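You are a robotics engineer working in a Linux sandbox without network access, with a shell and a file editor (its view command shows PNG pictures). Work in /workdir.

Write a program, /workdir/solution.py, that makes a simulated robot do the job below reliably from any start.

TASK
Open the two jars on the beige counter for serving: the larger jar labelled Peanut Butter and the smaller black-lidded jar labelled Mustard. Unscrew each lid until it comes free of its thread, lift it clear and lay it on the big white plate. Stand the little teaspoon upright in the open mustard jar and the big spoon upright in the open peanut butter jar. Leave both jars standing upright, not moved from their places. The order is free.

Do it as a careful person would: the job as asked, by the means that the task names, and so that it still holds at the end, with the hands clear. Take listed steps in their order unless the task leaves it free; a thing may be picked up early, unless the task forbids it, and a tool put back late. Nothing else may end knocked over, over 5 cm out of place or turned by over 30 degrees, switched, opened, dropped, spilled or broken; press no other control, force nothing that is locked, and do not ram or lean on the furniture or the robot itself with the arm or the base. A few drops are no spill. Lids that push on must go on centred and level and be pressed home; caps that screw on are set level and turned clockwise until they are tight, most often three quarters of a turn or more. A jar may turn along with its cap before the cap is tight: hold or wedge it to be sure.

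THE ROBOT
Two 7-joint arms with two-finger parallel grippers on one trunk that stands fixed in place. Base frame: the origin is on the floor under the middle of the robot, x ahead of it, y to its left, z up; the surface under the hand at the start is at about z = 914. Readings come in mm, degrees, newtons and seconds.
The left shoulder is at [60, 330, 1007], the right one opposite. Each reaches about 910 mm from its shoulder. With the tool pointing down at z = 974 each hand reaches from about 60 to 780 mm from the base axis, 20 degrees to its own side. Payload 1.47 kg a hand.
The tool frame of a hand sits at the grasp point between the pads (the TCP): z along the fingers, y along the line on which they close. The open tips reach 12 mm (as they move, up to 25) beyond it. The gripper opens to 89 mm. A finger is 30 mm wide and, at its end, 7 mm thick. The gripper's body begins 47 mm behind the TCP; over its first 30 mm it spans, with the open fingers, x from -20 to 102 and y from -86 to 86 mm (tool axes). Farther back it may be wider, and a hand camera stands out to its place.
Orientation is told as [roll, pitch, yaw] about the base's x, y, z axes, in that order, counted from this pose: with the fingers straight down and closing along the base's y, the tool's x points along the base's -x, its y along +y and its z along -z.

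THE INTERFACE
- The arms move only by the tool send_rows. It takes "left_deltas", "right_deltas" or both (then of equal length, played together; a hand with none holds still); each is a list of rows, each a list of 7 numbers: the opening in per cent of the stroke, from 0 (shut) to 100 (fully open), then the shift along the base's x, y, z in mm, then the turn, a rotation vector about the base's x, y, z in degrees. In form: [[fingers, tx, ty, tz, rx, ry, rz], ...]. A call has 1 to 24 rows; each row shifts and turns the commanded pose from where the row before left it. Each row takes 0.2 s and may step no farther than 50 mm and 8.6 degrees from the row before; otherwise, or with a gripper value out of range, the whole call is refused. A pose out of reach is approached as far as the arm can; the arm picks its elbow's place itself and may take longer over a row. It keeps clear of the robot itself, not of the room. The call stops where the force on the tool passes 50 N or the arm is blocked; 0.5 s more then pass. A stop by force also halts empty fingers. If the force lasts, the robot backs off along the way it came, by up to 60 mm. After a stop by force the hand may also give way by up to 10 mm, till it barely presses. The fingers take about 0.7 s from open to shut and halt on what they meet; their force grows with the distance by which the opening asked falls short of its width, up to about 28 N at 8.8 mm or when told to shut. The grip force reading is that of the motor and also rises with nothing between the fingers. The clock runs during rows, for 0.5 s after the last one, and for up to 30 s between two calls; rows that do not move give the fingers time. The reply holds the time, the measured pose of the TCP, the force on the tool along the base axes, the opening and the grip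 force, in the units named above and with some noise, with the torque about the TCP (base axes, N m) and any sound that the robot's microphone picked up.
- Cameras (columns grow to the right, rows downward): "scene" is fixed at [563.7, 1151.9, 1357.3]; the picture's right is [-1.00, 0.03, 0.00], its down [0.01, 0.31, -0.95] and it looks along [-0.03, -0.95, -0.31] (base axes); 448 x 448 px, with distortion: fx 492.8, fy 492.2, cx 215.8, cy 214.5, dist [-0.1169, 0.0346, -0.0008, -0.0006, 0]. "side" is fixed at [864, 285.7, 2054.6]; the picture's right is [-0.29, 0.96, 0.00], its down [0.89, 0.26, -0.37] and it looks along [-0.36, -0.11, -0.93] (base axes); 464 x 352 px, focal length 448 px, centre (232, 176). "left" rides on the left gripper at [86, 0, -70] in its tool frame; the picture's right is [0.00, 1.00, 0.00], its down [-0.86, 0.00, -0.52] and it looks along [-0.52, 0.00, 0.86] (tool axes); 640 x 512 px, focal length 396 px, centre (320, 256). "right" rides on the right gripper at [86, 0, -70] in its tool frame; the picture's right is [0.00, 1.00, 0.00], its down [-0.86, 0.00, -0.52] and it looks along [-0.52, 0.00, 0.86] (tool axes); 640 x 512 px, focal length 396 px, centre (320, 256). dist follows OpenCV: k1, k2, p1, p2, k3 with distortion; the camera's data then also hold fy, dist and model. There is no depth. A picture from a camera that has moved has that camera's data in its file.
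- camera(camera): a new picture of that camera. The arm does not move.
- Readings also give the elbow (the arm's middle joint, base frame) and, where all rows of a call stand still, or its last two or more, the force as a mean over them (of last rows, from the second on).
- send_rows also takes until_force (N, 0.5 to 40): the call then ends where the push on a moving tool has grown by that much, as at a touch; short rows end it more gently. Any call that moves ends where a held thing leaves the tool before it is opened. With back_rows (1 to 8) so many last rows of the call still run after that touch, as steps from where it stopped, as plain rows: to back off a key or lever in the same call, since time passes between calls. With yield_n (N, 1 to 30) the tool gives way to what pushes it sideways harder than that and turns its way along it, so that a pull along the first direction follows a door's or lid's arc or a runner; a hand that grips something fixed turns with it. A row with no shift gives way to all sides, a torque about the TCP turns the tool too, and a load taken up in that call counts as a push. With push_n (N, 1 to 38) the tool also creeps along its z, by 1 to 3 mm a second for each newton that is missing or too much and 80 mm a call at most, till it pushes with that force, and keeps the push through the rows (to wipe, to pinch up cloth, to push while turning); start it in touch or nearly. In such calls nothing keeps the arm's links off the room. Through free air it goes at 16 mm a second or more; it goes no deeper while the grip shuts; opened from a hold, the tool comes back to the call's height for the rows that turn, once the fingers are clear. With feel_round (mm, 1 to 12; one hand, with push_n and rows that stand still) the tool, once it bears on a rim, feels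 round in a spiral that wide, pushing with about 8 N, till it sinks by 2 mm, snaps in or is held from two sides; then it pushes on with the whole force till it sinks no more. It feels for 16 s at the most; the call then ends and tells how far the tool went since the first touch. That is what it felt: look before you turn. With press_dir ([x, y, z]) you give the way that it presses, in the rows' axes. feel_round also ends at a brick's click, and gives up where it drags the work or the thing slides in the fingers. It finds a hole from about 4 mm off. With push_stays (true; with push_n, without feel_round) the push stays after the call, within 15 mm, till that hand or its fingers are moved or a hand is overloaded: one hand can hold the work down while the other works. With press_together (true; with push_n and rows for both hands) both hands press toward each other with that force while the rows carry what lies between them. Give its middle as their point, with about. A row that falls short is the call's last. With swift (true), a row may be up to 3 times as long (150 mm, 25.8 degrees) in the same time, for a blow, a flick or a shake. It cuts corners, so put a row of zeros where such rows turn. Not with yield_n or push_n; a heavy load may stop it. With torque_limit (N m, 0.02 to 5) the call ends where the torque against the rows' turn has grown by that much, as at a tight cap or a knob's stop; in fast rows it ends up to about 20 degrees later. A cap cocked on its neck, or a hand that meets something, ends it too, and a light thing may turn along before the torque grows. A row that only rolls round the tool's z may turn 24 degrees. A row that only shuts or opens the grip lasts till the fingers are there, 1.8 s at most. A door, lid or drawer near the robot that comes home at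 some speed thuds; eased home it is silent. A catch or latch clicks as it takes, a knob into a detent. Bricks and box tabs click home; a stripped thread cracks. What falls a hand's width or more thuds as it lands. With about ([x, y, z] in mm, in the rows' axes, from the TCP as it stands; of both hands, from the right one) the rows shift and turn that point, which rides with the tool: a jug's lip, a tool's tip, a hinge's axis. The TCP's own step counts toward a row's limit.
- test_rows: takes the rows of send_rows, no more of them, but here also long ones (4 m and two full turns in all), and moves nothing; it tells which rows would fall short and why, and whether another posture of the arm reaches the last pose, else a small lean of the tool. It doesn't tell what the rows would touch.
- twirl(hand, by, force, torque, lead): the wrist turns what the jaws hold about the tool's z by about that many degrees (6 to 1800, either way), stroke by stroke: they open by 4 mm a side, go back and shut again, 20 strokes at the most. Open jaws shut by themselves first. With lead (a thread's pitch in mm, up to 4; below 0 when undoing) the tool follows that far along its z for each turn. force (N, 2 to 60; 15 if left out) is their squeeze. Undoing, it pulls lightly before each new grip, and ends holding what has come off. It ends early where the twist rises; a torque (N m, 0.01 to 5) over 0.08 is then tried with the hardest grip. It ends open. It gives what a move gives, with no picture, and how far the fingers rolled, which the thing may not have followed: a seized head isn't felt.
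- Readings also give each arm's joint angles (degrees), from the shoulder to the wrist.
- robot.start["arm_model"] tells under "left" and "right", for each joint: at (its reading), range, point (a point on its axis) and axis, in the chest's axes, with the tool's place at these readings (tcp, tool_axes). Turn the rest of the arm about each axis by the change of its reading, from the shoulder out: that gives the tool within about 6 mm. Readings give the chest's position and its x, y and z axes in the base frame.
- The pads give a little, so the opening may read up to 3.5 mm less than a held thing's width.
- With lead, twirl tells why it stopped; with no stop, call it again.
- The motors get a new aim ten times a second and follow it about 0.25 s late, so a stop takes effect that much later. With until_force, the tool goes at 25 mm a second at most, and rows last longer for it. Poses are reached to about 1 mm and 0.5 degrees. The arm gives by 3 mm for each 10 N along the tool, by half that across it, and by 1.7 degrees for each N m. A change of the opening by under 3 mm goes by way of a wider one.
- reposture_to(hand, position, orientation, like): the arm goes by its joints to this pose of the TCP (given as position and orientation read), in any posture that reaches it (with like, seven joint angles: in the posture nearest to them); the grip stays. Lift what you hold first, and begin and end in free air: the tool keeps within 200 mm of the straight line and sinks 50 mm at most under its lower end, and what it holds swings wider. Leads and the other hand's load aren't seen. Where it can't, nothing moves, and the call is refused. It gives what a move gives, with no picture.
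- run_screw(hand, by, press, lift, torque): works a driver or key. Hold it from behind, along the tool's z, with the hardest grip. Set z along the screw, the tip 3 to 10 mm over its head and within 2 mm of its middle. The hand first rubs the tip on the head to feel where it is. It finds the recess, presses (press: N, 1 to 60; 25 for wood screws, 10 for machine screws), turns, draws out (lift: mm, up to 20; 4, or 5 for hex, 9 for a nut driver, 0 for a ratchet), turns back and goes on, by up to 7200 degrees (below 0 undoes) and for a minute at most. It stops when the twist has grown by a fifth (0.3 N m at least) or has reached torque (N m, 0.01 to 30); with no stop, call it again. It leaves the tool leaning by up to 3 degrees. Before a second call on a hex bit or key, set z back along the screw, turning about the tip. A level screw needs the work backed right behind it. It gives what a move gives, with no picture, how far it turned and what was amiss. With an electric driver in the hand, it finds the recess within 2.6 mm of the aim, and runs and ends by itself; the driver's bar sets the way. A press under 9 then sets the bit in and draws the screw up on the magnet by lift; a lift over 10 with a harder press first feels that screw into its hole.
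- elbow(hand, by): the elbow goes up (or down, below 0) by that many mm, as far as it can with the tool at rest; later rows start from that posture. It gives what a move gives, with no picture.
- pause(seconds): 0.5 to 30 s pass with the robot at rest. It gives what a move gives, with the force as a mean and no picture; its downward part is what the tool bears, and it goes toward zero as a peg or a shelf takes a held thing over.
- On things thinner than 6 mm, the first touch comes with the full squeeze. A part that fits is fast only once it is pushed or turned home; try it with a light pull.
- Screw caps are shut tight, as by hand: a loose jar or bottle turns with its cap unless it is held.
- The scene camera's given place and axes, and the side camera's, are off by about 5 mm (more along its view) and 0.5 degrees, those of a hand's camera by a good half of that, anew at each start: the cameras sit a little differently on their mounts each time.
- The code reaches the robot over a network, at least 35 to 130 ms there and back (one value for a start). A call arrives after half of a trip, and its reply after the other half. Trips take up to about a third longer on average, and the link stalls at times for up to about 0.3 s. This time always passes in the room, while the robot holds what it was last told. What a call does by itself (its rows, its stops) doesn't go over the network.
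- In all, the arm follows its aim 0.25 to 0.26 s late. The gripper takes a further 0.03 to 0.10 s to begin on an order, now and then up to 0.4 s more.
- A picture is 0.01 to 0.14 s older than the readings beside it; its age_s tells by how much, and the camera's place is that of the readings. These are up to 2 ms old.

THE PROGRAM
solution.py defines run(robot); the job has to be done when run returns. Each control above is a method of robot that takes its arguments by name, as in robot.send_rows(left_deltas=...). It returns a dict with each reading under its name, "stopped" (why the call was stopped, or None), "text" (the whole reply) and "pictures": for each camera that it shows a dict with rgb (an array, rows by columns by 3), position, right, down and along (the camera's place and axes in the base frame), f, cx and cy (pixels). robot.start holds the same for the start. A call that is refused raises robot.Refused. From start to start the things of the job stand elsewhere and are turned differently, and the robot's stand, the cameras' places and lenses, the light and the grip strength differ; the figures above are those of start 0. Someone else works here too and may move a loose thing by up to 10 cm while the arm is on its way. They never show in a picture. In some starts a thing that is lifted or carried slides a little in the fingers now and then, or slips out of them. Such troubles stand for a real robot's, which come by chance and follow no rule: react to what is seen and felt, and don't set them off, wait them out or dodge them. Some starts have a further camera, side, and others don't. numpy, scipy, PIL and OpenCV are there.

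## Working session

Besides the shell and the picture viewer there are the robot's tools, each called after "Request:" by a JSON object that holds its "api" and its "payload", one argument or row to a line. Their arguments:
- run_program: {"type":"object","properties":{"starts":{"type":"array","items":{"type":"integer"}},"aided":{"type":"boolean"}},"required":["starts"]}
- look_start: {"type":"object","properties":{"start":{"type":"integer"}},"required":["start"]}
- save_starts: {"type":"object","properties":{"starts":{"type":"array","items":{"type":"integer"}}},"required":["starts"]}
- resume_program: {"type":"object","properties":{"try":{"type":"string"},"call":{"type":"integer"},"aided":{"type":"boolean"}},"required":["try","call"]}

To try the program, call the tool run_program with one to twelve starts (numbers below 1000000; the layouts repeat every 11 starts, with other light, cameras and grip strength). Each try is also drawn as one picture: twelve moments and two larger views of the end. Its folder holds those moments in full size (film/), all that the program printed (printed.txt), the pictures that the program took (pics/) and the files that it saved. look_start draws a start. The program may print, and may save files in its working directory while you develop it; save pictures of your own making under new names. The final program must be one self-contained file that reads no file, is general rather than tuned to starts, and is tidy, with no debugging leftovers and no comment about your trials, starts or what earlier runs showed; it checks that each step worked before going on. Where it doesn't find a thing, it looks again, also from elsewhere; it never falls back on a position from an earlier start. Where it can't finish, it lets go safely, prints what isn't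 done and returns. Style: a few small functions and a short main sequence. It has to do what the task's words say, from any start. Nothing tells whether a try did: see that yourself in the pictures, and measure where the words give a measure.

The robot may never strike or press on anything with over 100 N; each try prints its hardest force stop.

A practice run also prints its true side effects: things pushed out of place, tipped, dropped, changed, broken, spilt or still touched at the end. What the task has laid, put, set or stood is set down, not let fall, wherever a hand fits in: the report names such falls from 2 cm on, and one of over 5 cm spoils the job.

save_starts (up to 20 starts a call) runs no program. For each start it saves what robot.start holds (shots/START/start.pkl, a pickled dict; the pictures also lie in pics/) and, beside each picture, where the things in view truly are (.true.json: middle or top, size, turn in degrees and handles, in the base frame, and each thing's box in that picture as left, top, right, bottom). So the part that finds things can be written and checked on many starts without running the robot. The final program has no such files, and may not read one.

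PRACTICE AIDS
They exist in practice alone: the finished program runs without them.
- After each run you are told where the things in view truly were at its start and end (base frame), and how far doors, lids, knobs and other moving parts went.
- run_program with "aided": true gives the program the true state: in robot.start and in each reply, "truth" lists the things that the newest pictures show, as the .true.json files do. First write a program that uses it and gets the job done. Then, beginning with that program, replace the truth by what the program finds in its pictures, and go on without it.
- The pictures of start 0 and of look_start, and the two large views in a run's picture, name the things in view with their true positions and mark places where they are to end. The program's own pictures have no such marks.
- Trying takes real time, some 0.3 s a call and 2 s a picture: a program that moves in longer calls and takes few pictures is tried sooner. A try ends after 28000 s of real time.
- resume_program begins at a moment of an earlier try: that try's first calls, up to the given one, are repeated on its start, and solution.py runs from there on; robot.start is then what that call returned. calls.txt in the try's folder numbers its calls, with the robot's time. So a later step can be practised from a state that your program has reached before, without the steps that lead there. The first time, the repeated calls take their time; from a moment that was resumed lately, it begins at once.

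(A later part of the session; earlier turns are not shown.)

Request:
{"api": "run_program", "payload": {
  "starts": [4,6,9],
  "aided": true
}}

```text
start 4: the program ran to its end; ended at 154 s after 100 calls; force stops 0; side effects: none; picture: runs/051_start4/film.png
truly, at the start (base frame, mm): peanut butter jar middle [564.0, 266.0, 969.0], turned -27.0 degrees; dinner plate middle [879.0, 240.0, 926.0], turned 161.0 degrees; mustard jar middle [533.0, 101.0, 957.0], turned -16.0 degrees; teaspoon middle [573.0, -97.0, 921.0], turned 12.0 degrees; spoon middle [521.0, 456.0, 923.0], turned -90.0 degrees; lid middle [533.0, 101.0, 997.0], turned -16.0 degrees; lid middle [564.0, 266.0, 1017.0], turned -27.0 degrees
truly, at the end (base frame, mm): peanut butter jar middle [564.0, 266.0, 969.0], turned -27.0 degrees; dinner plate middle [879.0, 240.0, 926.0], turned 161.0 degrees; mustard jar middle [533.0, 101.0, 957.0], turned -16.0 degrees; teaspoon middle [526.0, -49.0, 921.0], turned 18.0 degrees; spoon middle [560.0, -7.0, 924.0], turned 31.0 degrees; lid middle [533.0, 101.0, 997.0], turned -16.0 degrees; lid middle [564.0, 266.0, 1017.0], turned -27.0 degrees; salt shaker middle [850.0, -35.0, 958.0], turned -90.0 degrees
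truly, parts that move: utensil drawer slides from 0 (shut) to 380 (open) mm: 0 at the start, 0 to 0 on the way, 0 at the end; cutlery drawer slides from 0 (shut) to 380 (open) mm: 0 at the start, 0 to 0 on the way, 0 at the end
   survey 6 orang:2 peanu:2 shake:1 big s:1 musta:1 plate:1 black:1 teasp:1
[62] pick_up  <left [573.0, -98.0, 0.0, 12.0] merit -2.2> hold teaspoon !! Trouble('the left hand has no proper hold of the teaspoon')
Trouble: the left hand has no proper hold of the teaspoon
[80] pick_up <left [520.0, 456.0, 0.0, 270.0] merit -3.0> hold big spoon ->  cpu 0.3 
   SEAT 8 above 90/0 spoon False [[-33.   -0.3  16. ]] tilt 1 gap 11.0
   SEAT 9 beside 90/0 spoon False [[-33.4  -0.2  16.5]] tilt 9 gap 11.0
Trouble: overturned
   survey 16 orang:2 peanu:2 shake:1 big s:2 musta:1 plate:1 black:1 teasp:1
Trouble: there is no way to take
Trouble: there is no way to take
   survey 22 orang:2 peanu:2 shake:1 big s:2 musta:1 plate:1 black:1 teasp:1
Trouble: there is no way to take
Trouble: there is no way to take

start 6: the program ran to its end; ended at 309 s after 193 calls; force stops 0; side effects: none; picture: runs/051_start6/film.png
truly, at the start (base frame, mm): peanut butter jar middle [511.0, 193.0, 969.0], turned -5.0 degrees; dinner plate middle [728.0, 90.0, 926.0], turned 173.0 degrees; mustard jar middle [452.0, -124.0, 957.0], turned -133.0 degrees; teaspoon middle [708.0, -306.0, 921.0], turned 76.0 degrees; spoon middle [555.0, 311.0, 923.0], turned -18.0 degrees; lid middle [452.0, -124.0, 997.0], turned -133.0 degrees; lid middle [511.0, 193.0, 1017.0], turned -5.0 degrees
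truly, at the end (base frame, mm): peanut butter jar middle [511.0, 193.0, 969.0], turned -5.0 degrees; dinner plate middle [728.0, 90.0, 926.0], turned 173.0 degrees; mustard jar middle [452.0, -124.0, 957.0], turned -133.0 degrees; teaspoon middle [570.0, -47.0, 922.0], turned 90.0 degrees; spoon middle [436.0, -14.0, 924.0], turned -135.0 degrees; lid middle [452.0, -124.0, 997.0], turned -133.0 degrees; lid middle [511.0, 193.0, 1017.0], turned -5.0 degrees; salt shaker middle [835.0, -150.0, 958.0], turned -90.0 degrees
eside 90/0 teaspoon False [[-34.5   0.5  18.9]] tilt 33 gap 8.9
Trouble: overturned
[90] pick_up <left [555.0, 311.0, 0.0, 342.0] merit -3.6> hold big spoon ->  cpu 0.3 
   SEAT 10 above 90/0 spoon False [[-31.9   0.3  16.5]] tilt 0 gap 11.1
   SEAT 11 beside 90/0 spoon False [[-32.3   0.4  16.8]] tilt 9 gap 11.1
Trouble: overturned
   survey 18 teasp:1 orang:0 plate:1 big s:4 peanu:0 musta:1 black:1 shake:2
   near 18 teaspoon err [ -6.7   3.4   0.  360.9] was off 1
[171] pick_up <right [560.0, -56.0, 0.0, 327.0] merit -2.6> hold teaspoon ->  cpu 0.3 
   SEAT 19 above 90/176 teaspoon False [[-42.3  -0.4  16.8]] tilt 176 gap 8.6
   SEAT 20 beside 90/176 teaspoon False [[-41.8  -0.2  17.6]] tilt 144 gap 8.6
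   near 21 teaspoon err [ -5.8   5.4   0.  360.6] was off 7
[188] put_down right [570.0, 0.0, 0.0, 315.0] ->  cpu 0.2 z 1029.1 gap 88.6
[188] set_aside right ->  cpu 0.9 z 1029.1 gap 88.6
   near 22 big spoon err [  8.9  12.6   0.  360.4] was off 4
[204] pick_up <left [455.0, 307.0, 0.0, 238.0] merit -4.8> hold big spoon ->  cpu 0.4 
   SEAT 23 above 90/177 spoon False [[-49.4  -0.5  15.1]] tilt 178 gap 11.7
   SEAT 24 beside 90/177 spoon False [[-49.9   0.2  15.7]] tilt 169 gap 11.7
   near 25 big spoon err [ 10.6 -10.    0.    0. ] was off 15
[225] put_down left [450.0, 0.0, 0.0, 135.0] ->  cpu 0.2 z 1030.5 gap 88.9
[225] set_aside left ->  cpu 0.6 z 1030.5 gap 88.9
   near 26 teaspoon err [ -6.5   6.1   0.  359.6] was off 8
[250] pick_up <right [569.0, 0.0, 0.0, 316.0] merit -1.4> hold teaspoon ->  cpu 0.3 
   SEAT 27 above 107/176 teaspoon False [[-43.    0.7  34.4]] tilt 176 gap 9.1
   SEAT 28 beside 107/176 teaspoon True [[-42.9   0.4  33.8]] tilt 127 gap 9.1
   near 29 teaspoon err [  0. -10.   0.   0.] was off 13
[270] put_down right [570.0, -60.0, 0.0, 90.0] ->  cpu 0.2 z 1028.5 gap 88.2
[270] set_aside right ->  cpu 0.6 z 1028.5 gap 88.2
   near 30 big spoon err [ 10.6 -10.    0.    0.2] was off 15
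[286] pick_up <right [450.0, 0.0, 0.0, 135.0] merit -21.7> hold big spoon ->  cpu 0.2 
   SEAT 31 above 107/177 spoon False [[-48.5  -0.2  35.1]] tilt 177 gap 11.9
   to jar <right [0, -94.0, 1] merit -32.8> [  57.    3.    6.  113. -103.   66.  119.] [ 63.  20.  11. 102. -95.  74. 120.]
   SEAT 32 beside 107/177 spoon False [[-48.1   0.3  35.8]] tilt 70 gap 11.9
   near 33 big spoon err [ 10.2  11.4   0.  360.8] was off 20
[309] put_down right [450.0, 0.0, 0.0, 225.0] ->  cpu 0.2 z 1030.4 gap 88.9
[309] set_aside right ->  cpu 0.5 z 1030.4 gap 88.9

start 9: the program ran to its end; ended at 271 s after 176 calls; force stops 0; side effects: none; picture: runs/051_start9/film.png
truly, at the start (base frame, mm): peanut butter jar middle [377.0, 4.0, 969.0], turned 139.0 degrees; dinner plate middle [822.0, 30.0, 926.0], turned -90.0 degrees; mustard jar middle [585.0, -318.0, 957.0], turned 150.0 degrees; teaspoon middle [685.0, -426.0, 921.0], turned 16.0 degrees; spoon middle [522.0, 292.0, 923.0], turned -129.0 degrees; lid middle [377.0, 4.0, 1017.0], turned 139.0 degrees; lid middle [585.0, -318.0, 997.0], turned 150.0 degrees
truly, at the end (base frame, mm): peanut butter jar middle [377.0, 4.0, 969.0], turned 139.0 degrees; dinner plate middle [822.0, 30.0, 926.0], turned -90.0 degrees; mustard jar middle [585.0, -318.0, 957.0], turned 150.0 degrees; teaspoon middle [573.0, -66.0, 921.0], turned -177.0 degrees; spoon middle [554.0, 46.0, 924.0], turned -135.0 degrees; lid middle [377.0, 4.0, 1017.0], turned 139.0 degrees; lid middle [585.0, -318.0, 997.0], turned 150.0 degrees; salt shaker middle [882.0, -250.0, 958.0], turned -90.0 degrees
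   survey 6 plate:0 peanu:2 shake:1 orang:2 big s:2 black:1 teasp:1 musta:1
Trouble: there is no way to take
[52] pick_up <left [520.0, 291.0, 0.0, 230.0] merit -1.4> hold big spoon ->  cpu 0.2 
   SEAT 7 above 90/0 spoon False [[-34.    0.3  17.1]] tilt 0 gap 10.7
   to jar <left [15, 94.0, 0.0] merit -9.2> [ 60. -10. -28. 108. -11.  75.  49.] [ 76.  -6.  12. 132. -75.  95. 128.]
   SEAT 8 beside 90/0 spoon False [[-33.2   0.3  16.9]] tilt 9 gap 10.7
Trouble: overturned
   survey 15 plate:0 peanu:1 shake:2 orang:1 big s:3 black:1 teasp:1 musta:1
[124] pick_up <right [686.0, -426.0, 0.0, 16.0] merit -2.0> hold teaspoon ->  cpu 0.3 
   SEAT 16 above 90/0 teaspoon False [[-31.8   0.2  18.1]] tilt 1 gap 9.0
   SEAT 17 beside 90/0 teaspoon False [[-32.4  -0.2  18.1]] tilt 33 gap 9.0
[140] put_down right [630.0, -60.0, 0.0, 90.0] ->  cpu 0.2 z 1029.5 gap 88.8
[140] set_aside right ->  cpu 0.6 z 1029.5 gap 88.8
   near 19 big spoon err [  0.9  15.2   0.  359. ] was off 3
[164] pick_up  <left [569.0, 15.0, 0.0, 267.0] merit -2.4> hold big spoon !! Trouble('the left hand has no proper hold of the big spoon')
Trouble: the left hand has no proper hold of the big spoon
   survey 26 plate:0 peanu:1 shake:2 orang:1 big s:2 black:1 teasp:1 musta:1
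[214] pick_up <right [631.0, -63.0, 0.0, 90.0] merit -1.3> hold teaspoon ->  cpu 0.2 
   SEAT 27 above 107/0 teaspoon True [[-31.7   1.   31.7]] tilt 0 gap 9.0
   SEAT 28 beside 107/0 teaspoon True [[-32.    0.2  31.4]] tilt 50 gap 9.0
   STOP right stopped in row 7 (right hand): the held thing left the tool; the commanded pose is now the measured one [605.  -60.7 948.7]
[232] put_down right [570.0, -60.0, 0.0, 180.0] ->  cpu 0.2 z 1028.3 gap 88.7
[232] set_aside right ->  cpu 0.7 z 1028.3 gap 88.7
   near 30 big spoon err [  0.9  15.5   0.  360.2] was off 2
[248] pick_up <left [554.0, 73.0, 0.0, 269.0] merit -2.1> hold big spoon ->  cpu 0.3 
   SEAT 31 above 107/177 spoon False [[-50.7  -0.2  35.1]] tilt 177 gap 12.1
   to jar <left [15, 94.0, 0.0] merit -9.3> [ 39.  -9.  -9. 109.  -8.  74.  46.] [ 55.  -6.  32. 132. -74.  92. 128.]
   SEAT 32 beside 107/177 spoon False [[-50.   -0.4  35.1]] tilt 152 gap 12.1
   near 33 big spoon err [ 11.9  10.6   0.  359.6] was off 21
[271] put_down left [570.0, 60.0, 0.0, 225.0] ->  cpu 0.2 z 1027.3 gap 89.1
[271] set_aside left ->  cpu 0.5 z 1027.3 gap 89.1
```

```bash
cd /workdir; cat dev/build.sh; dev/build.sh g; wc solution.py; awk 'length>100' solution.py | head; ls bak src dev
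```

```text
#!/bin/bash
# build.sh UPTO_LETTER [extra files...]  -> solution.py
u=$1; shift
out=/workdir/solution.py; : > $out
for f in /workdir/src/*.py; do b=$(basename $f); [[ ! "${b:0:1}" > "$u" ]] && cat $f >> $out; done
for f in "$@"; do cat $f >> $out; done
python -m py_compile $out
 1513  8125 67738 solution.py
bak:
solution_040.py
solution_047.py
src_040
src_047
src_050
src_before_wiring

dev:
a.png
aided.py
b.png
body.py
build.sh
e1.py
e10.py
e11.py
e2.py
e3.py
e4.py
e5.py
e6.py
e7.py
e8.py
e9.py
ed.py
exp.py
fake.py
fake2.py
jarwatch.py
kin.py
lay.py
lib0.py
load.py
logpics.py
logs.py
m0.png
m1.png
m2.png
m3.png
mont.py
ov.py
ov2.py
ov3.py
ov4.py
p1.py
p10.py
p11.py
p12.py
p13.py
p14.py
p15.py
p16.py
p17.py
p18.py
p19.py
p2.py
p20.py
p21.py
p22.py
p23.py
p24.py
p25.py
p26.py
p27.py
p28.py
p29.py
p3.py
p30.py
p31.py
p4.py
p5.py
p6.py
p7.py
p8.py
p9.py
plantest.py
pv.py
raw.py
sheet.py
showlog.py
spoonviews.pkl
spoonwatch.py
st0.py
t1.py
t2.py
trace.py

src:
a_head.py
b_arm.py
c_plan.py
d_see.py
e_scene.py
f_skills.py
g_main.py
```

```bash
cd /workdir; sed -n 1,520p solution.py
```

```text
"""Open the two jars, lay their lids on the plate and stand a spoon in each jar.

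One hand holds a jar from the side while the other unscrews its lid from above. Things are
found with the hand cameras, and every motion is planned on a ball model of the arms.
Lengths are in mm and angles in degrees; a pose is a 4 x 4 matrix in the base frame.
"""
import itertools
import math
import warnings
from collections import Counter
from contextlib import suppress
from dataclasses import dataclass, replace
from functools import partial
from typing import NamedTuple

import cv2
import numpy as np
from scipy.sparse.csgraph import dijkstra
from scipy.spatial import ConvexHull
from scipy.spatial.distance import cdist
from scipy.spatial.transform import Rotation

COUNTER = 914.0
OPEN = 89.0
WELL_RADIUS, WELL_FLOOR, JAR_FLOOR = 79, 6, 4


@dataclass(frozen=True)
class Round:
    name: str
    radius: float
    height: float

    def balls(self):
        return np.array([(0, 0, self.height / 2, self.radius)])


@dataclass(frozen=True)
class Spoon:
    """A spoon with the width of its handle and the opening at which that is held."""
    name: str
    length: float
    width: float
    opening: float

    def balls(self):
        return np.array([(-82, 0, 2, 12), (-50, 0, 4, 12), (-17, 0, 8, 12), (17, 0, 12, 12),
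                         (52, 0, 8, 16), (78, 0, 8, 16)]) * self.length / 189


@dataclass(frozen=True)
class Jar(Round):
    lid: Round
    lid_seat: float
    spoon: Spoon


MUSTARD = Jar("mustard jar", 30, 86, Round("black lid", 25.5, 13), 76,
              Spoon("teaspoon", 140, 8.6, 6.4))
PEANUT = Jar("peanut butter jar", 39, 110, Round("orange lid", 36.8, 20), 93,
             Spoon("big spoon", 189, 11, 0))
JARS = (MUSTARD, PEANUT)
PLATE, SHAKER = Round("plate", 134, 25), Round("shaker", 24, 90)


class Place(NamedTuple):
    """Where the underside of a thing is, above the counter; a spoon heads toward its bowl."""
    x: float
    y: float
    height: float = 0.0
    heading: float = 0.0

    @property
    def frame(self):
        return shift(self.x, self.y, COUNTER + self.height) @ turn("z", self.heading)

    def distance(self, other):
        return math.dist(self[:2], other[:2])

    def moved(self, way, azimuth, spin=0):
        x, y, _ = way * direction(azimuth)
        return Place(self.x + x, self.y + y, self.height, self.heading + spin)


class Trouble(Exception):
    """A step did not work out."""


# ---------------------------------------------------------------- geometry

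def direction(azimuth):
    return np.array([math.cos(math.radians(azimuth)), math.sin(math.radians(azimuth)), 0.0])


def shift(x=0.0, y=0.0, z=0.0):
    pose = np.eye(4)
    pose[:3, 3] = x, y, z
    return pose


def turn(axis, angle):
    pose = np.eye(4)
    pose[:3, :3] = Rotation.from_euler(axis, angle, degrees=True).as_matrix()
    return pose


def aim(azimuth, pitch):
    """Tool turned so that the fingers point to azimuth, pitch below level, camera on top."""
    return turn("zyz", (180, pitch + 90, azimuth))


def apply(pose, points):
    return points @ np.swapaxes(pose[..., :3, :3], -1, -2) + pose[..., None, :3, 3]


def move_balls(pose, balls):
    return np.column_stack([apply(pose, balls[:, :3]), balls[:, 3]])


def step_between(start, end):
    """Shift and rotation vector, in base axes, that lead from one pose to another."""
    spin = end[..., :3, :3] @ np.swapaxes(start[..., :3, :3], -1, -2)
    return np.concatenate([end[..., :3, 3] - start[..., :3, 3],
                           Rotation.from_matrix(spin).as_rotvec(degrees=True)], -1)


def tip_reach(gap):
    """How far the finger tips stand beyond the TCP at an opening."""
    return math.sqrt(55 ** 2 - (gap / 2 - 9) ** 2) - 30


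# ---------------------------------------------------------------- the arms

# Capsules (link, end, end, radius) of the right arm stretched upward, from its shoulder.
CAPSULES = [
    (0, (0, 0, -120), (0, 0, 0), 56), (0, (0, 0, 0), (0, 80, 0), 52),
    (1, (0, 85, 0), (0, 75, 90), 46), (1, (0, 75, 90), (0, 0, 160), 48),
    (2, (0, 0, 190), (0, 0, 250), 48), (2, (52, 10, 293), (52, -65, 293), 48),
    (3, (52, -70, 293), (-25, -60, 360), 44), (3, (-25, -40, 365), (-25, 0, 400), 46),
    (4, (-25, 0, 420), (-25, 0, 495), 44), (4, (-25, -20, 500), (-25, -65, 570), 32),
    (4, (-25, -65, 600), (-25, -65, 640), 34), (5, (-25, -50, 635), (-25, 20, 635), 42),
    (5, (-50, 0, 645), (-101, 0, 630), 42), (5, (-101, 0, 660), (-101, 0, 690), 42)]
# Balls (x, y, z, radius) of the hand in the tool frame: body, box at its back, camera.
HAND = [(4, y, -68, 24) for y in (-28, 0, 28)] + [
    (2, -22, -95, 33), (2, 22, -95, 33), (0, -12, -128, 39), (0, 12, -128, 39),
    (0, -10, -162, 42), (0, 10, -162, 42), (92, 0, -78, 22), (60, 0, -104, 14)] + [
    (-42, y, z, 17) for y in (-9, 9) for z in (-85, -104)]
FINGER_BALLS = 8
FOLDED = 130
TOOL_DOWN = np.diag([-1.0, 1.0, -1.0])


def hand_balls(gap):
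    """The hand's balls at an opening; those of the fingers come last."""
    tip, half = tip_reach(gap), gap / 2
    links = [(0, side * (half + y), tip - z, 13)
             for side in (-1, 1) for y, z in ((13, 42), (24, 58), (31, 74))]
    fingers = [(x, side * (half + 6), tip - z, 9)
               for side in (-1, 1) for x in (-7, 7) for z in (8, 25)]
    return np.array(HAND + links + fingers, float)


class Kinematics:
    """Joint model of one arm, for many postures at a time."""

    def __init__(self, start, side):
        model, chest = start["arm_model"][side], np.array(start["chest position"])
        self.zero, self.limits = np.array(model["at"]), np.array(model["range"])
        self.points, self.axes = np.array(model["point"]) + chest, np.array(model["axis"])
        self.axes /= np.linalg.norm(self.axes, axis=1, keepdims=True)
        self.tool = shift(*(chest + model["tcp"]))
        self.tool[:3, :3] = Rotation.from_matrix(np.transpose(model["tool_axes"])).as_matrix()
        self.shoulder = self.points[0]
        self.mirror = 1 if side == "right" else -1
        balls = [(link, *point, radius) for link, a, b, radius in CAPSULES
                 for point in np.linspace(a, b, 2 + int(math.dist(a, b) / 45))]
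        balls = np.array(balls)
        self.ball_links, self.ball_radii = balls[:, 0].astype(int), balls[:, 4]
        upright = balls[:, None, 1:4] * (1, self.mirror, 1) + self.shoulder
        self.ball_centres = apply(np.linalg.inv(self.links(np.zeros((1, 7)))[0, self.ball_links]),
                                  upright)

    def links(self, joints):
        """Displacement of each link, (N, 7, 4, 4), for postures (N, 7)."""
        cross = np.cross(np.eye(3), self.axes[:, None])
        angle = np.radians(joints - self.zero)[..., None, None]
        frames = np.tile(np.eye(4), (len(joints), 7, 1, 1))
        frames[..., :3, :3] += np.sin(angle) * cross + (1 - np.cos(angle)) * (cross @ cross)
        frames[..., :3, 3] = self.points - (frames[..., :3, :3] @ self.points[..., None])[..., 0]
        for link in range(1, 7):
            frames[:, link] = frames[:, link - 1] @ frames[:, link]
        return frames

    def poses(self, joints):
        return self.links(joints)[:, 6] @ self.tool

    def solve(self, joints, targets, rounds):
        """Go from these postures to the target poses by least joint motion, as the arm does."""
        weights = np.repeat([1 / 1000, math.pi / 180], 3)
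        for _ in range(rounds):
            frames = self.links(joints)
            tool = frames[:, 6] @ self.tool
            axes = (frames[..., :3, :3] @ self.axes[..., None])[..., 0]
            levers = tool[:, None, :3, 3] - apply(frames, self.points[:, None])[:, :, 0]
            jacobian = np.concatenate([np.cross(axes, levers) / 1000, axes], 2)
            normal = np.swapaxes(jacobian, 1, 2) @ jacobian + 1e-4 * np.eye(6)
            miss = step_between(tool, targets) * weights
            change = np.degrees(jacobian @ np.linalg.solve(normal, miss[..., None]))[..., 0]
            change /= np.maximum(1, np.abs(change).max(1, keepdims=True) / 25)
            joints = np.clip(joints + change, *self.limits.T)
        miss = np.abs(step_between(self.poses(joints), targets)).max(1)
        return joints, miss < 0.5

    def seeds(self, targets, rng):
        """Random elbow-up postures that face the targets."""
        joints = rng.uniform((-25, 0, -45, 50, -150, -30, -150), (25, 55, 45, 130, 150, 150, 150),
                             (len(targets), 7))
        way = targets[:, :2, 3] - self.shoulder[:2]
        joints[:, 0] += self.mirror * np.degrees(np.arctan2(way[:, 1], way[:, 0]))
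        return joints

    def balls(self, joints, gap, load=()):
        """Centres (N, M, 3) and radii (M) of the balls of the links, a load and the hand."""
        frames = self.links(joints)
        riding = np.vstack([np.reshape(load, (-1, 4)), hand_balls(gap)])
        centres = np.concatenate([apply(frames[:, self.ball_links], self.ball_centres)[:, :, 0],
                                  apply(frames[:, 6] @ self.tool, riding[:, :3])], 1)
        return centres, np.concatenate([self.ball_radii, riding[:, 3]])

    def strain(self, joints):
        """Cost of postures that lie near a joint limit, at full stretch, folded or twisted."""
        spare = np.minimum(joints - self.limits[:, 0], self.limits[:, 1] - joints).min(-1)
        return (np.maximum(0, 14 - spare) ** 2 / 3 + np.maximum(0, 48 - joints[..., 3]) ** 2 / 14
                + np.maximum(0, joints[..., 3] - FOLDED + 5) / 2
                + np.maximum(0, 25 - np.abs(joints[..., 5])) / 2
                + np.maximum(0, np.abs(joints[..., 2]) - 25) / 8
                + np.maximum(0, np.abs(joints[..., 4]) - 110) / 12)


class Hold(NamedTuple):
    """A thing in a hand: the tool's pose in its frame, its width there and the opening to ask."""
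    thing: object
    grip: np.ndarray
    width: float
    opening: float = 0.0


class Arm:
    """One arm of the robot: its readings, its commanded pose and its simple motions."""

    def __init__(self, robot, side, readings):
        self.robot, self.side, self.readings = robot, side, readings
        self.model = Kinematics(robot.start, side)
        self.commanded, self.opening = self.pose, min(self.gap, OPEN)
        self.hold = self.other = None
        self.camera_fit = np.zeros(3), 0.0

    def reading(self, name):
        return np.array(self.readings[f"{self.side}_{name}"], float)

    @property
    def pose(self):
        pose = shift(*self.reading("position"))
        pose[:3, :3] = turn("xyz", self.reading("orientation"))[:3, :3] @ TOOL_DOWN
        return pose

    @property
    def joints(self):
        return self.reading("joint angles")

    @property
    def gap(self):
        return float(self.reading("finger_gap"))

    @property
    def load(self):
        """Balls around the held thing, in the tool frame."""
        if self.hold is None:
            return ()
        return move_balls(np.linalg.inv(self.hold.grip), self.hold.thing.balls())

    @property
    def pinches(self):
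        """Whether the fingers press on something between them."""
        return self.gap > 1.5 and self.reading("finger_force") > 2.5

    def send(self, rows, **options):
        """Play rows; return why they were stopped, or None."""
        self.readings.update(self.robot.send_rows(**{f"{self.side}_deltas": rows}, **options))
        if self.readings["stopped"]:
            self.commanded = self.pose
        return self.readings["stopped"]

    def follow(self, poses, speed=100, spin=35, **options):
        """Pass through the poses on straight lines, at speed mm and spin degrees a second."""
        rows = []
        for pose in poses:
            step = step_between(self.commanded, pose)
            seconds = max(np.linalg.norm(step[:3]) / speed, np.linalg.norm(step[3:]) / spin)
            count = max(1, math.ceil(seconds / 0.2))
            rows += [[100 * self.opening / OPEN, *(step / count).tolist()]] * count
            self.commanded = pose
        for first in range(0, len(rows), 24):
            stopped = self.send(rows[first:first + 24], **options)
            if stopped:
                return stopped
        return None

    def glide(self, *poses, **options):
        """Like follow, where nothing ought to be in the way."""
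        stopped = self.follow(poses, **options)
        if stopped or np.linalg.norm(self.pose[:3, 3] - poses[-1][:3, 3]) > 8:
            raise Trouble(f"the {self.side} hand did not get through: {stopped}")

    def settle(self, pose):
        """Take out what the tool is still off a pose that it was sent to."""
        self.rest()
        miss = pose[:3, 3] - self.pose[:3, 3]
        if np.linalg.norm(miss) > 0.8:
            self.follow([shift(*miss) @ self.commanded])

    def rest(self):
        """Stand still for a moment; return the mean force on the tool."""
        self.readings.update(self.robot.pause(seconds=0.5))
        return self.reading("mean force")

    def grip(self, opening):
        self.opening = min(opening, OPEN)
        self.send([[100 * self.opening / OPEN, 0, 0, 0, 0, 0, 0]])

    def swing(self, joints):
        """Go by the joints to a posture."""
        pose = self.model.poses(joints[None])[0]
        with warnings.catch_warnings(action="ignore"):
            angles = Rotation.from_matrix(pose[:3, :3] @ TOOL_DOWN).as_euler("xyz", degrees=True)
        self.readings.update(self.robot.reposture_to(
            hand=self.side, position=pose[:3, 3].tolist(), orientation=angles.tolist(),
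            like=joints.tolist()))
        self.commanded = self.pose if self.readings["stopped"] else pose
        if self.readings["stopped"]:
            raise Trouble(f"the {self.side} arm was stopped: {self.readings['stopped']}")
        if np.abs(self.joints - joints).max() > 45:
            raise Trouble(f"the {self.side} arm took another posture than was planned")


# ---------------------------------------------------------------- planning

TRUNK = (-100.0, 0.0, 45.0, 2000.0)
PARKED = np.array([-35.0, -25.0, 0.0, 75.0, 0.0, 100.0, -40.0])
ENOUGH_ROOM = 25.0
WRIST, WRIST_REACH = 247, 715
JOINT_WEIGHTS = (4, 4, 3, 3, 1, 1, 0.3)
CARRY_HEIGHT = 152
LOW_SPACE = ((480, -520, COUNTER), (900, 520, COUNTER + CARRY_HEIGHT))
HIGH_SPACE = ((420, -600, COUNTER), (900, 600, COUNTER + 260))
ALL_SPACE = ((-2000, -2000, 0), (2000, 2000, 2000))
RNG = np.random.default_rng(0)


@dataclass
class Plan:
    """A series of tool poses with the postures in which an arm goes through them."""
    arm: Arm
    choice: object
    poses: np.ndarray
    joints: np.ndarray
    merit: float
    partner: "Plan" = None


def merit(room, enough=ENOUGH_ROOM):
    return np.minimum(room - enough, 0) - 3 * np.maximum(0, 10 - room)


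def distance_between(first, second):
    """Least distance of each of N ball sets from each of K others; fingers may near fingers."""
    (centres, radii), (others, other_radii) = first, second
    result = np.empty((len(centres), len(others)))
    for index, other in enumerate(others):
        gaps = cdist(centres.reshape(-1, 3), other).reshape(len(centres), len(radii), -1)
        gaps -= radii[:, None] + other_radii
        gaps[:, -FINGER_BALLS:, -FINGER_BALLS:] = np.inf
        result[:, index] = gaps.min((1, 2))
    return result


def room_around(arm, joints, posts, gap, travelling=False):
    """Clearance of postures from the counter, the arm itself and posts (x, y, radius, top)."""
    centres, radii = arm.model.balls(joints, gap, arm.load if travelling else ())
    links = np.pad(arm.model.ball_links, (0, len(radii) - len(arm.model.ball_links)),
                   constant_values=6)
    posts = np.vstack([posts, TRUNK])
    moving, sizes = centres[:, links > 0], radii[links > 0]
    aside = cdist(moving[..., :2].reshape(-1, 2), posts[:, :2]).reshape(len(joints), -1, len(posts))
    aside, above = aside - posts[:, 2], moving[..., 2:] - COUNTER - posts[:, 3]
    outside = np.hypot(np.maximum(aside, 0), np.maximum(above, 0))
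    room = (outside.min(2) - sizes).min(1)
    floor = moving[..., 2] - COUNTER - sizes
    room = np.minimum(room, floor[:, :None if travelling else -FINGER_BALLS].min(1) + 4)
    far, near = links >= 5, links <= 1
    own = np.linalg.norm(centres[:, far, None] - centres[:, None, near], axis=3)
    return np.minimum(room, (own - radii[far, None] - radii[near]).min((1, 2)) - 15)


def room_to_other(arm, joints, gap, parked=False):
    """Clearance of postures from the other arm as it stands, or as it would if parked."""
    posture = PARKED if parked else arm.other.joints
    other = arm.other.model.balls(posture[None], arm.other.gap, arm.other.load)
    return distance_between(arm.model.balls(joints, gap, arm.load), other)[:, 0]


def plans_for(arm, scripts, posts, gap, tries=6):
    """All ways, best first, in which an arm can go through one of the scripts.

    A script is (choice, cost, poses); the arm travels to the first of its poses.
    """
    if not scripts:
        return []
    choices, costs, poses = zip(*scripts)
    poses = np.array(poses)
    wrists = (poses @ (0, 0, -WRIST, 1))[..., :3] - arm.model.shoulder
    which = np.repeat(np.flatnonzero(np.linalg.norm(wrists, axis=2).max(1) < WRIST_REACH), tries)
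    joints = arm.model.seeds(poses[which, -1], RNG)[:, None]
    room = np.full(len(which), np.inf)
    for index in reversed(range(poses.shape[1])):
        if not len(which):
            return []
        last = index == poses.shape[1] - 1
        found, good = arm.model.solve(joints[:, 0], poses[which, index], 22 if last else 6)
        good &= arm.model.strain(found) < 30
        if good.any():
            room[good] = np.min([room[good], room_around(arm, found[good], posts, gap),
                                 room_to_other(arm, found[good], gap, parked=True) - 12], 0)
        good &= room > 3
        joints = found[:, None] if last else np.concatenate([found[:, None], joints], 1)
        which, joints, room = which[good], joints[good], room[good]
    cost = arm.model.strain(joints).max(1) + np.abs(joints[:, 0] - arm.joints).max(1) / 80
    cost += np.abs(np.diff(joints[..., :5], axis=1)).max((1, 2), initial=0) / 15
    merits = merit(room) - cost - np.array(costs)[which]
    return [Plan(arm, choices[which[k]], poses[which[k]], joints[k], merits[k])
            for k in np.argsort(-merits)]


def best_of(plans, count, each=1):
    """The best few plans, with only so many for each choice."""
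    kept, seen = [], Counter()
    for plan in sorted(plans, key=lambda plan: -plan.merit):
        seen[plan.choice] += 1
        if seen[plan.choice] <= each:
            kept.append(plan)
    return kept[:count]


def best(plans, purpose):
    if not plans:
        raise Trouble(f"there is no way to {purpose}")
    return max(plans, key=lambda plan: plan.merit)


def paired(plans, partners, enough, cost=lambda plan, partner: 0):
    """Good plans, each with a partner's plan at whose end the other arm stays meanwhile."""
    def balls(plan):
        return plan.arm.model.balls(plan.joints, OPEN, plan.arm.load)

    pairs, top = [], -np.inf
    theirs = [balls(partner) for partner in partners]
    for plan in plans:
        own = balls(plan)
        for partner, (centres, radii) in zip(partners, theirs):
            hope = plan.merit + partner.merit - cost(plan, partner)
            if hope <= top or (room := distance_between(own, (centres[-1:], radii)).min()) < 5:
                continue
            room = min(room, distance_between((own[0][[0, -1]], own[1]), (centres, radii)).min())
            if room > enough / 3:
                pairs.append(replace(plan, partner=partner, merit=hope + merit(room, enough)))
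                top = max(top, pairs[-1].merit)
    return pairs


def carried(arm, poses):
    """Where the middle of the arm's load, or else its TCP, is at these tool poses."""
    middle = arm.load[:, :3].mean(0, keepdims=True) if arm.hold else np.zeros((1, 3))
    return apply(poses, middle)[:, 0]


def way_points(arm, ends, box):
    """Postures to choose a path from: some near its ends, and some in between."""
    near = np.repeat(ends, 40, axis=0)
    poses = arm.model.poses(near)
    poses[:, :3, 3] += (RNG.normal((0, 0, 70), 55, (len(near), 3))
                        - RNG.uniform(0, 120, (len(near), 1)) * poses[:, :3, 2])
    near = arm.model.solve(near, poses, 5)[0]
    lifted = arm.model.solve(ends, shift(z=70) @ arm.model.poses(ends), 5)[0]
    between = RNG.dirichlet((1, 1, 0.2 if arm.hold else 0.7), 200) @ np.vstack([lifted, PARKED])
    between += RNG.normal(0, (20, 15, 15, 15, 25, 25, 25), between.shape)
    joints = np.vstack([lifted, near, between, PARKED])
    poses = arm.model.poses(joints)
    poses[:, :3, 3] += np.clip(carried(arm, poses), box[0] + 15, box[1] - 15) - carried(arm, poses)
    joints = np.clip(arm.model.solve(joints, poses, 5)[0], *(arm.model.limits + (6, -6)).T)
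    return joints[joints[:, 3] < FOLDED]


def find_path(arm, goal, posts, space):
    """Postures that lead clear of everything to the goal, by a lazily checked road map.

    The load stays in the box that is spanned by the corners of space and the ends of the path.
    """
    def room(joints):
        return np.minimum(room_around(arm, joints, posts, arm.gap, travelling=True),
                          room_to_other(arm, joints, arm.gap) - 5)

    def is_clear(joints):
        needed = (spare + cdist(joints, ends, w=JOINT_WEIGHTS) / 10).min(1)
        places = carried(arm, arm.model.poses(joints))
        inside = ((places > box[0]) & (places < box[1])).all(1)
        return inside & (room(joints) >= np.minimum(needed, ENOUGH_ROOM))

    ends = np.array([arm.joints, goal])
    corners = np.vstack([space, carried(arm, arm.model.poses(ends))])
    box = corners.min(0) - 8, corners.max(0) + 8
```

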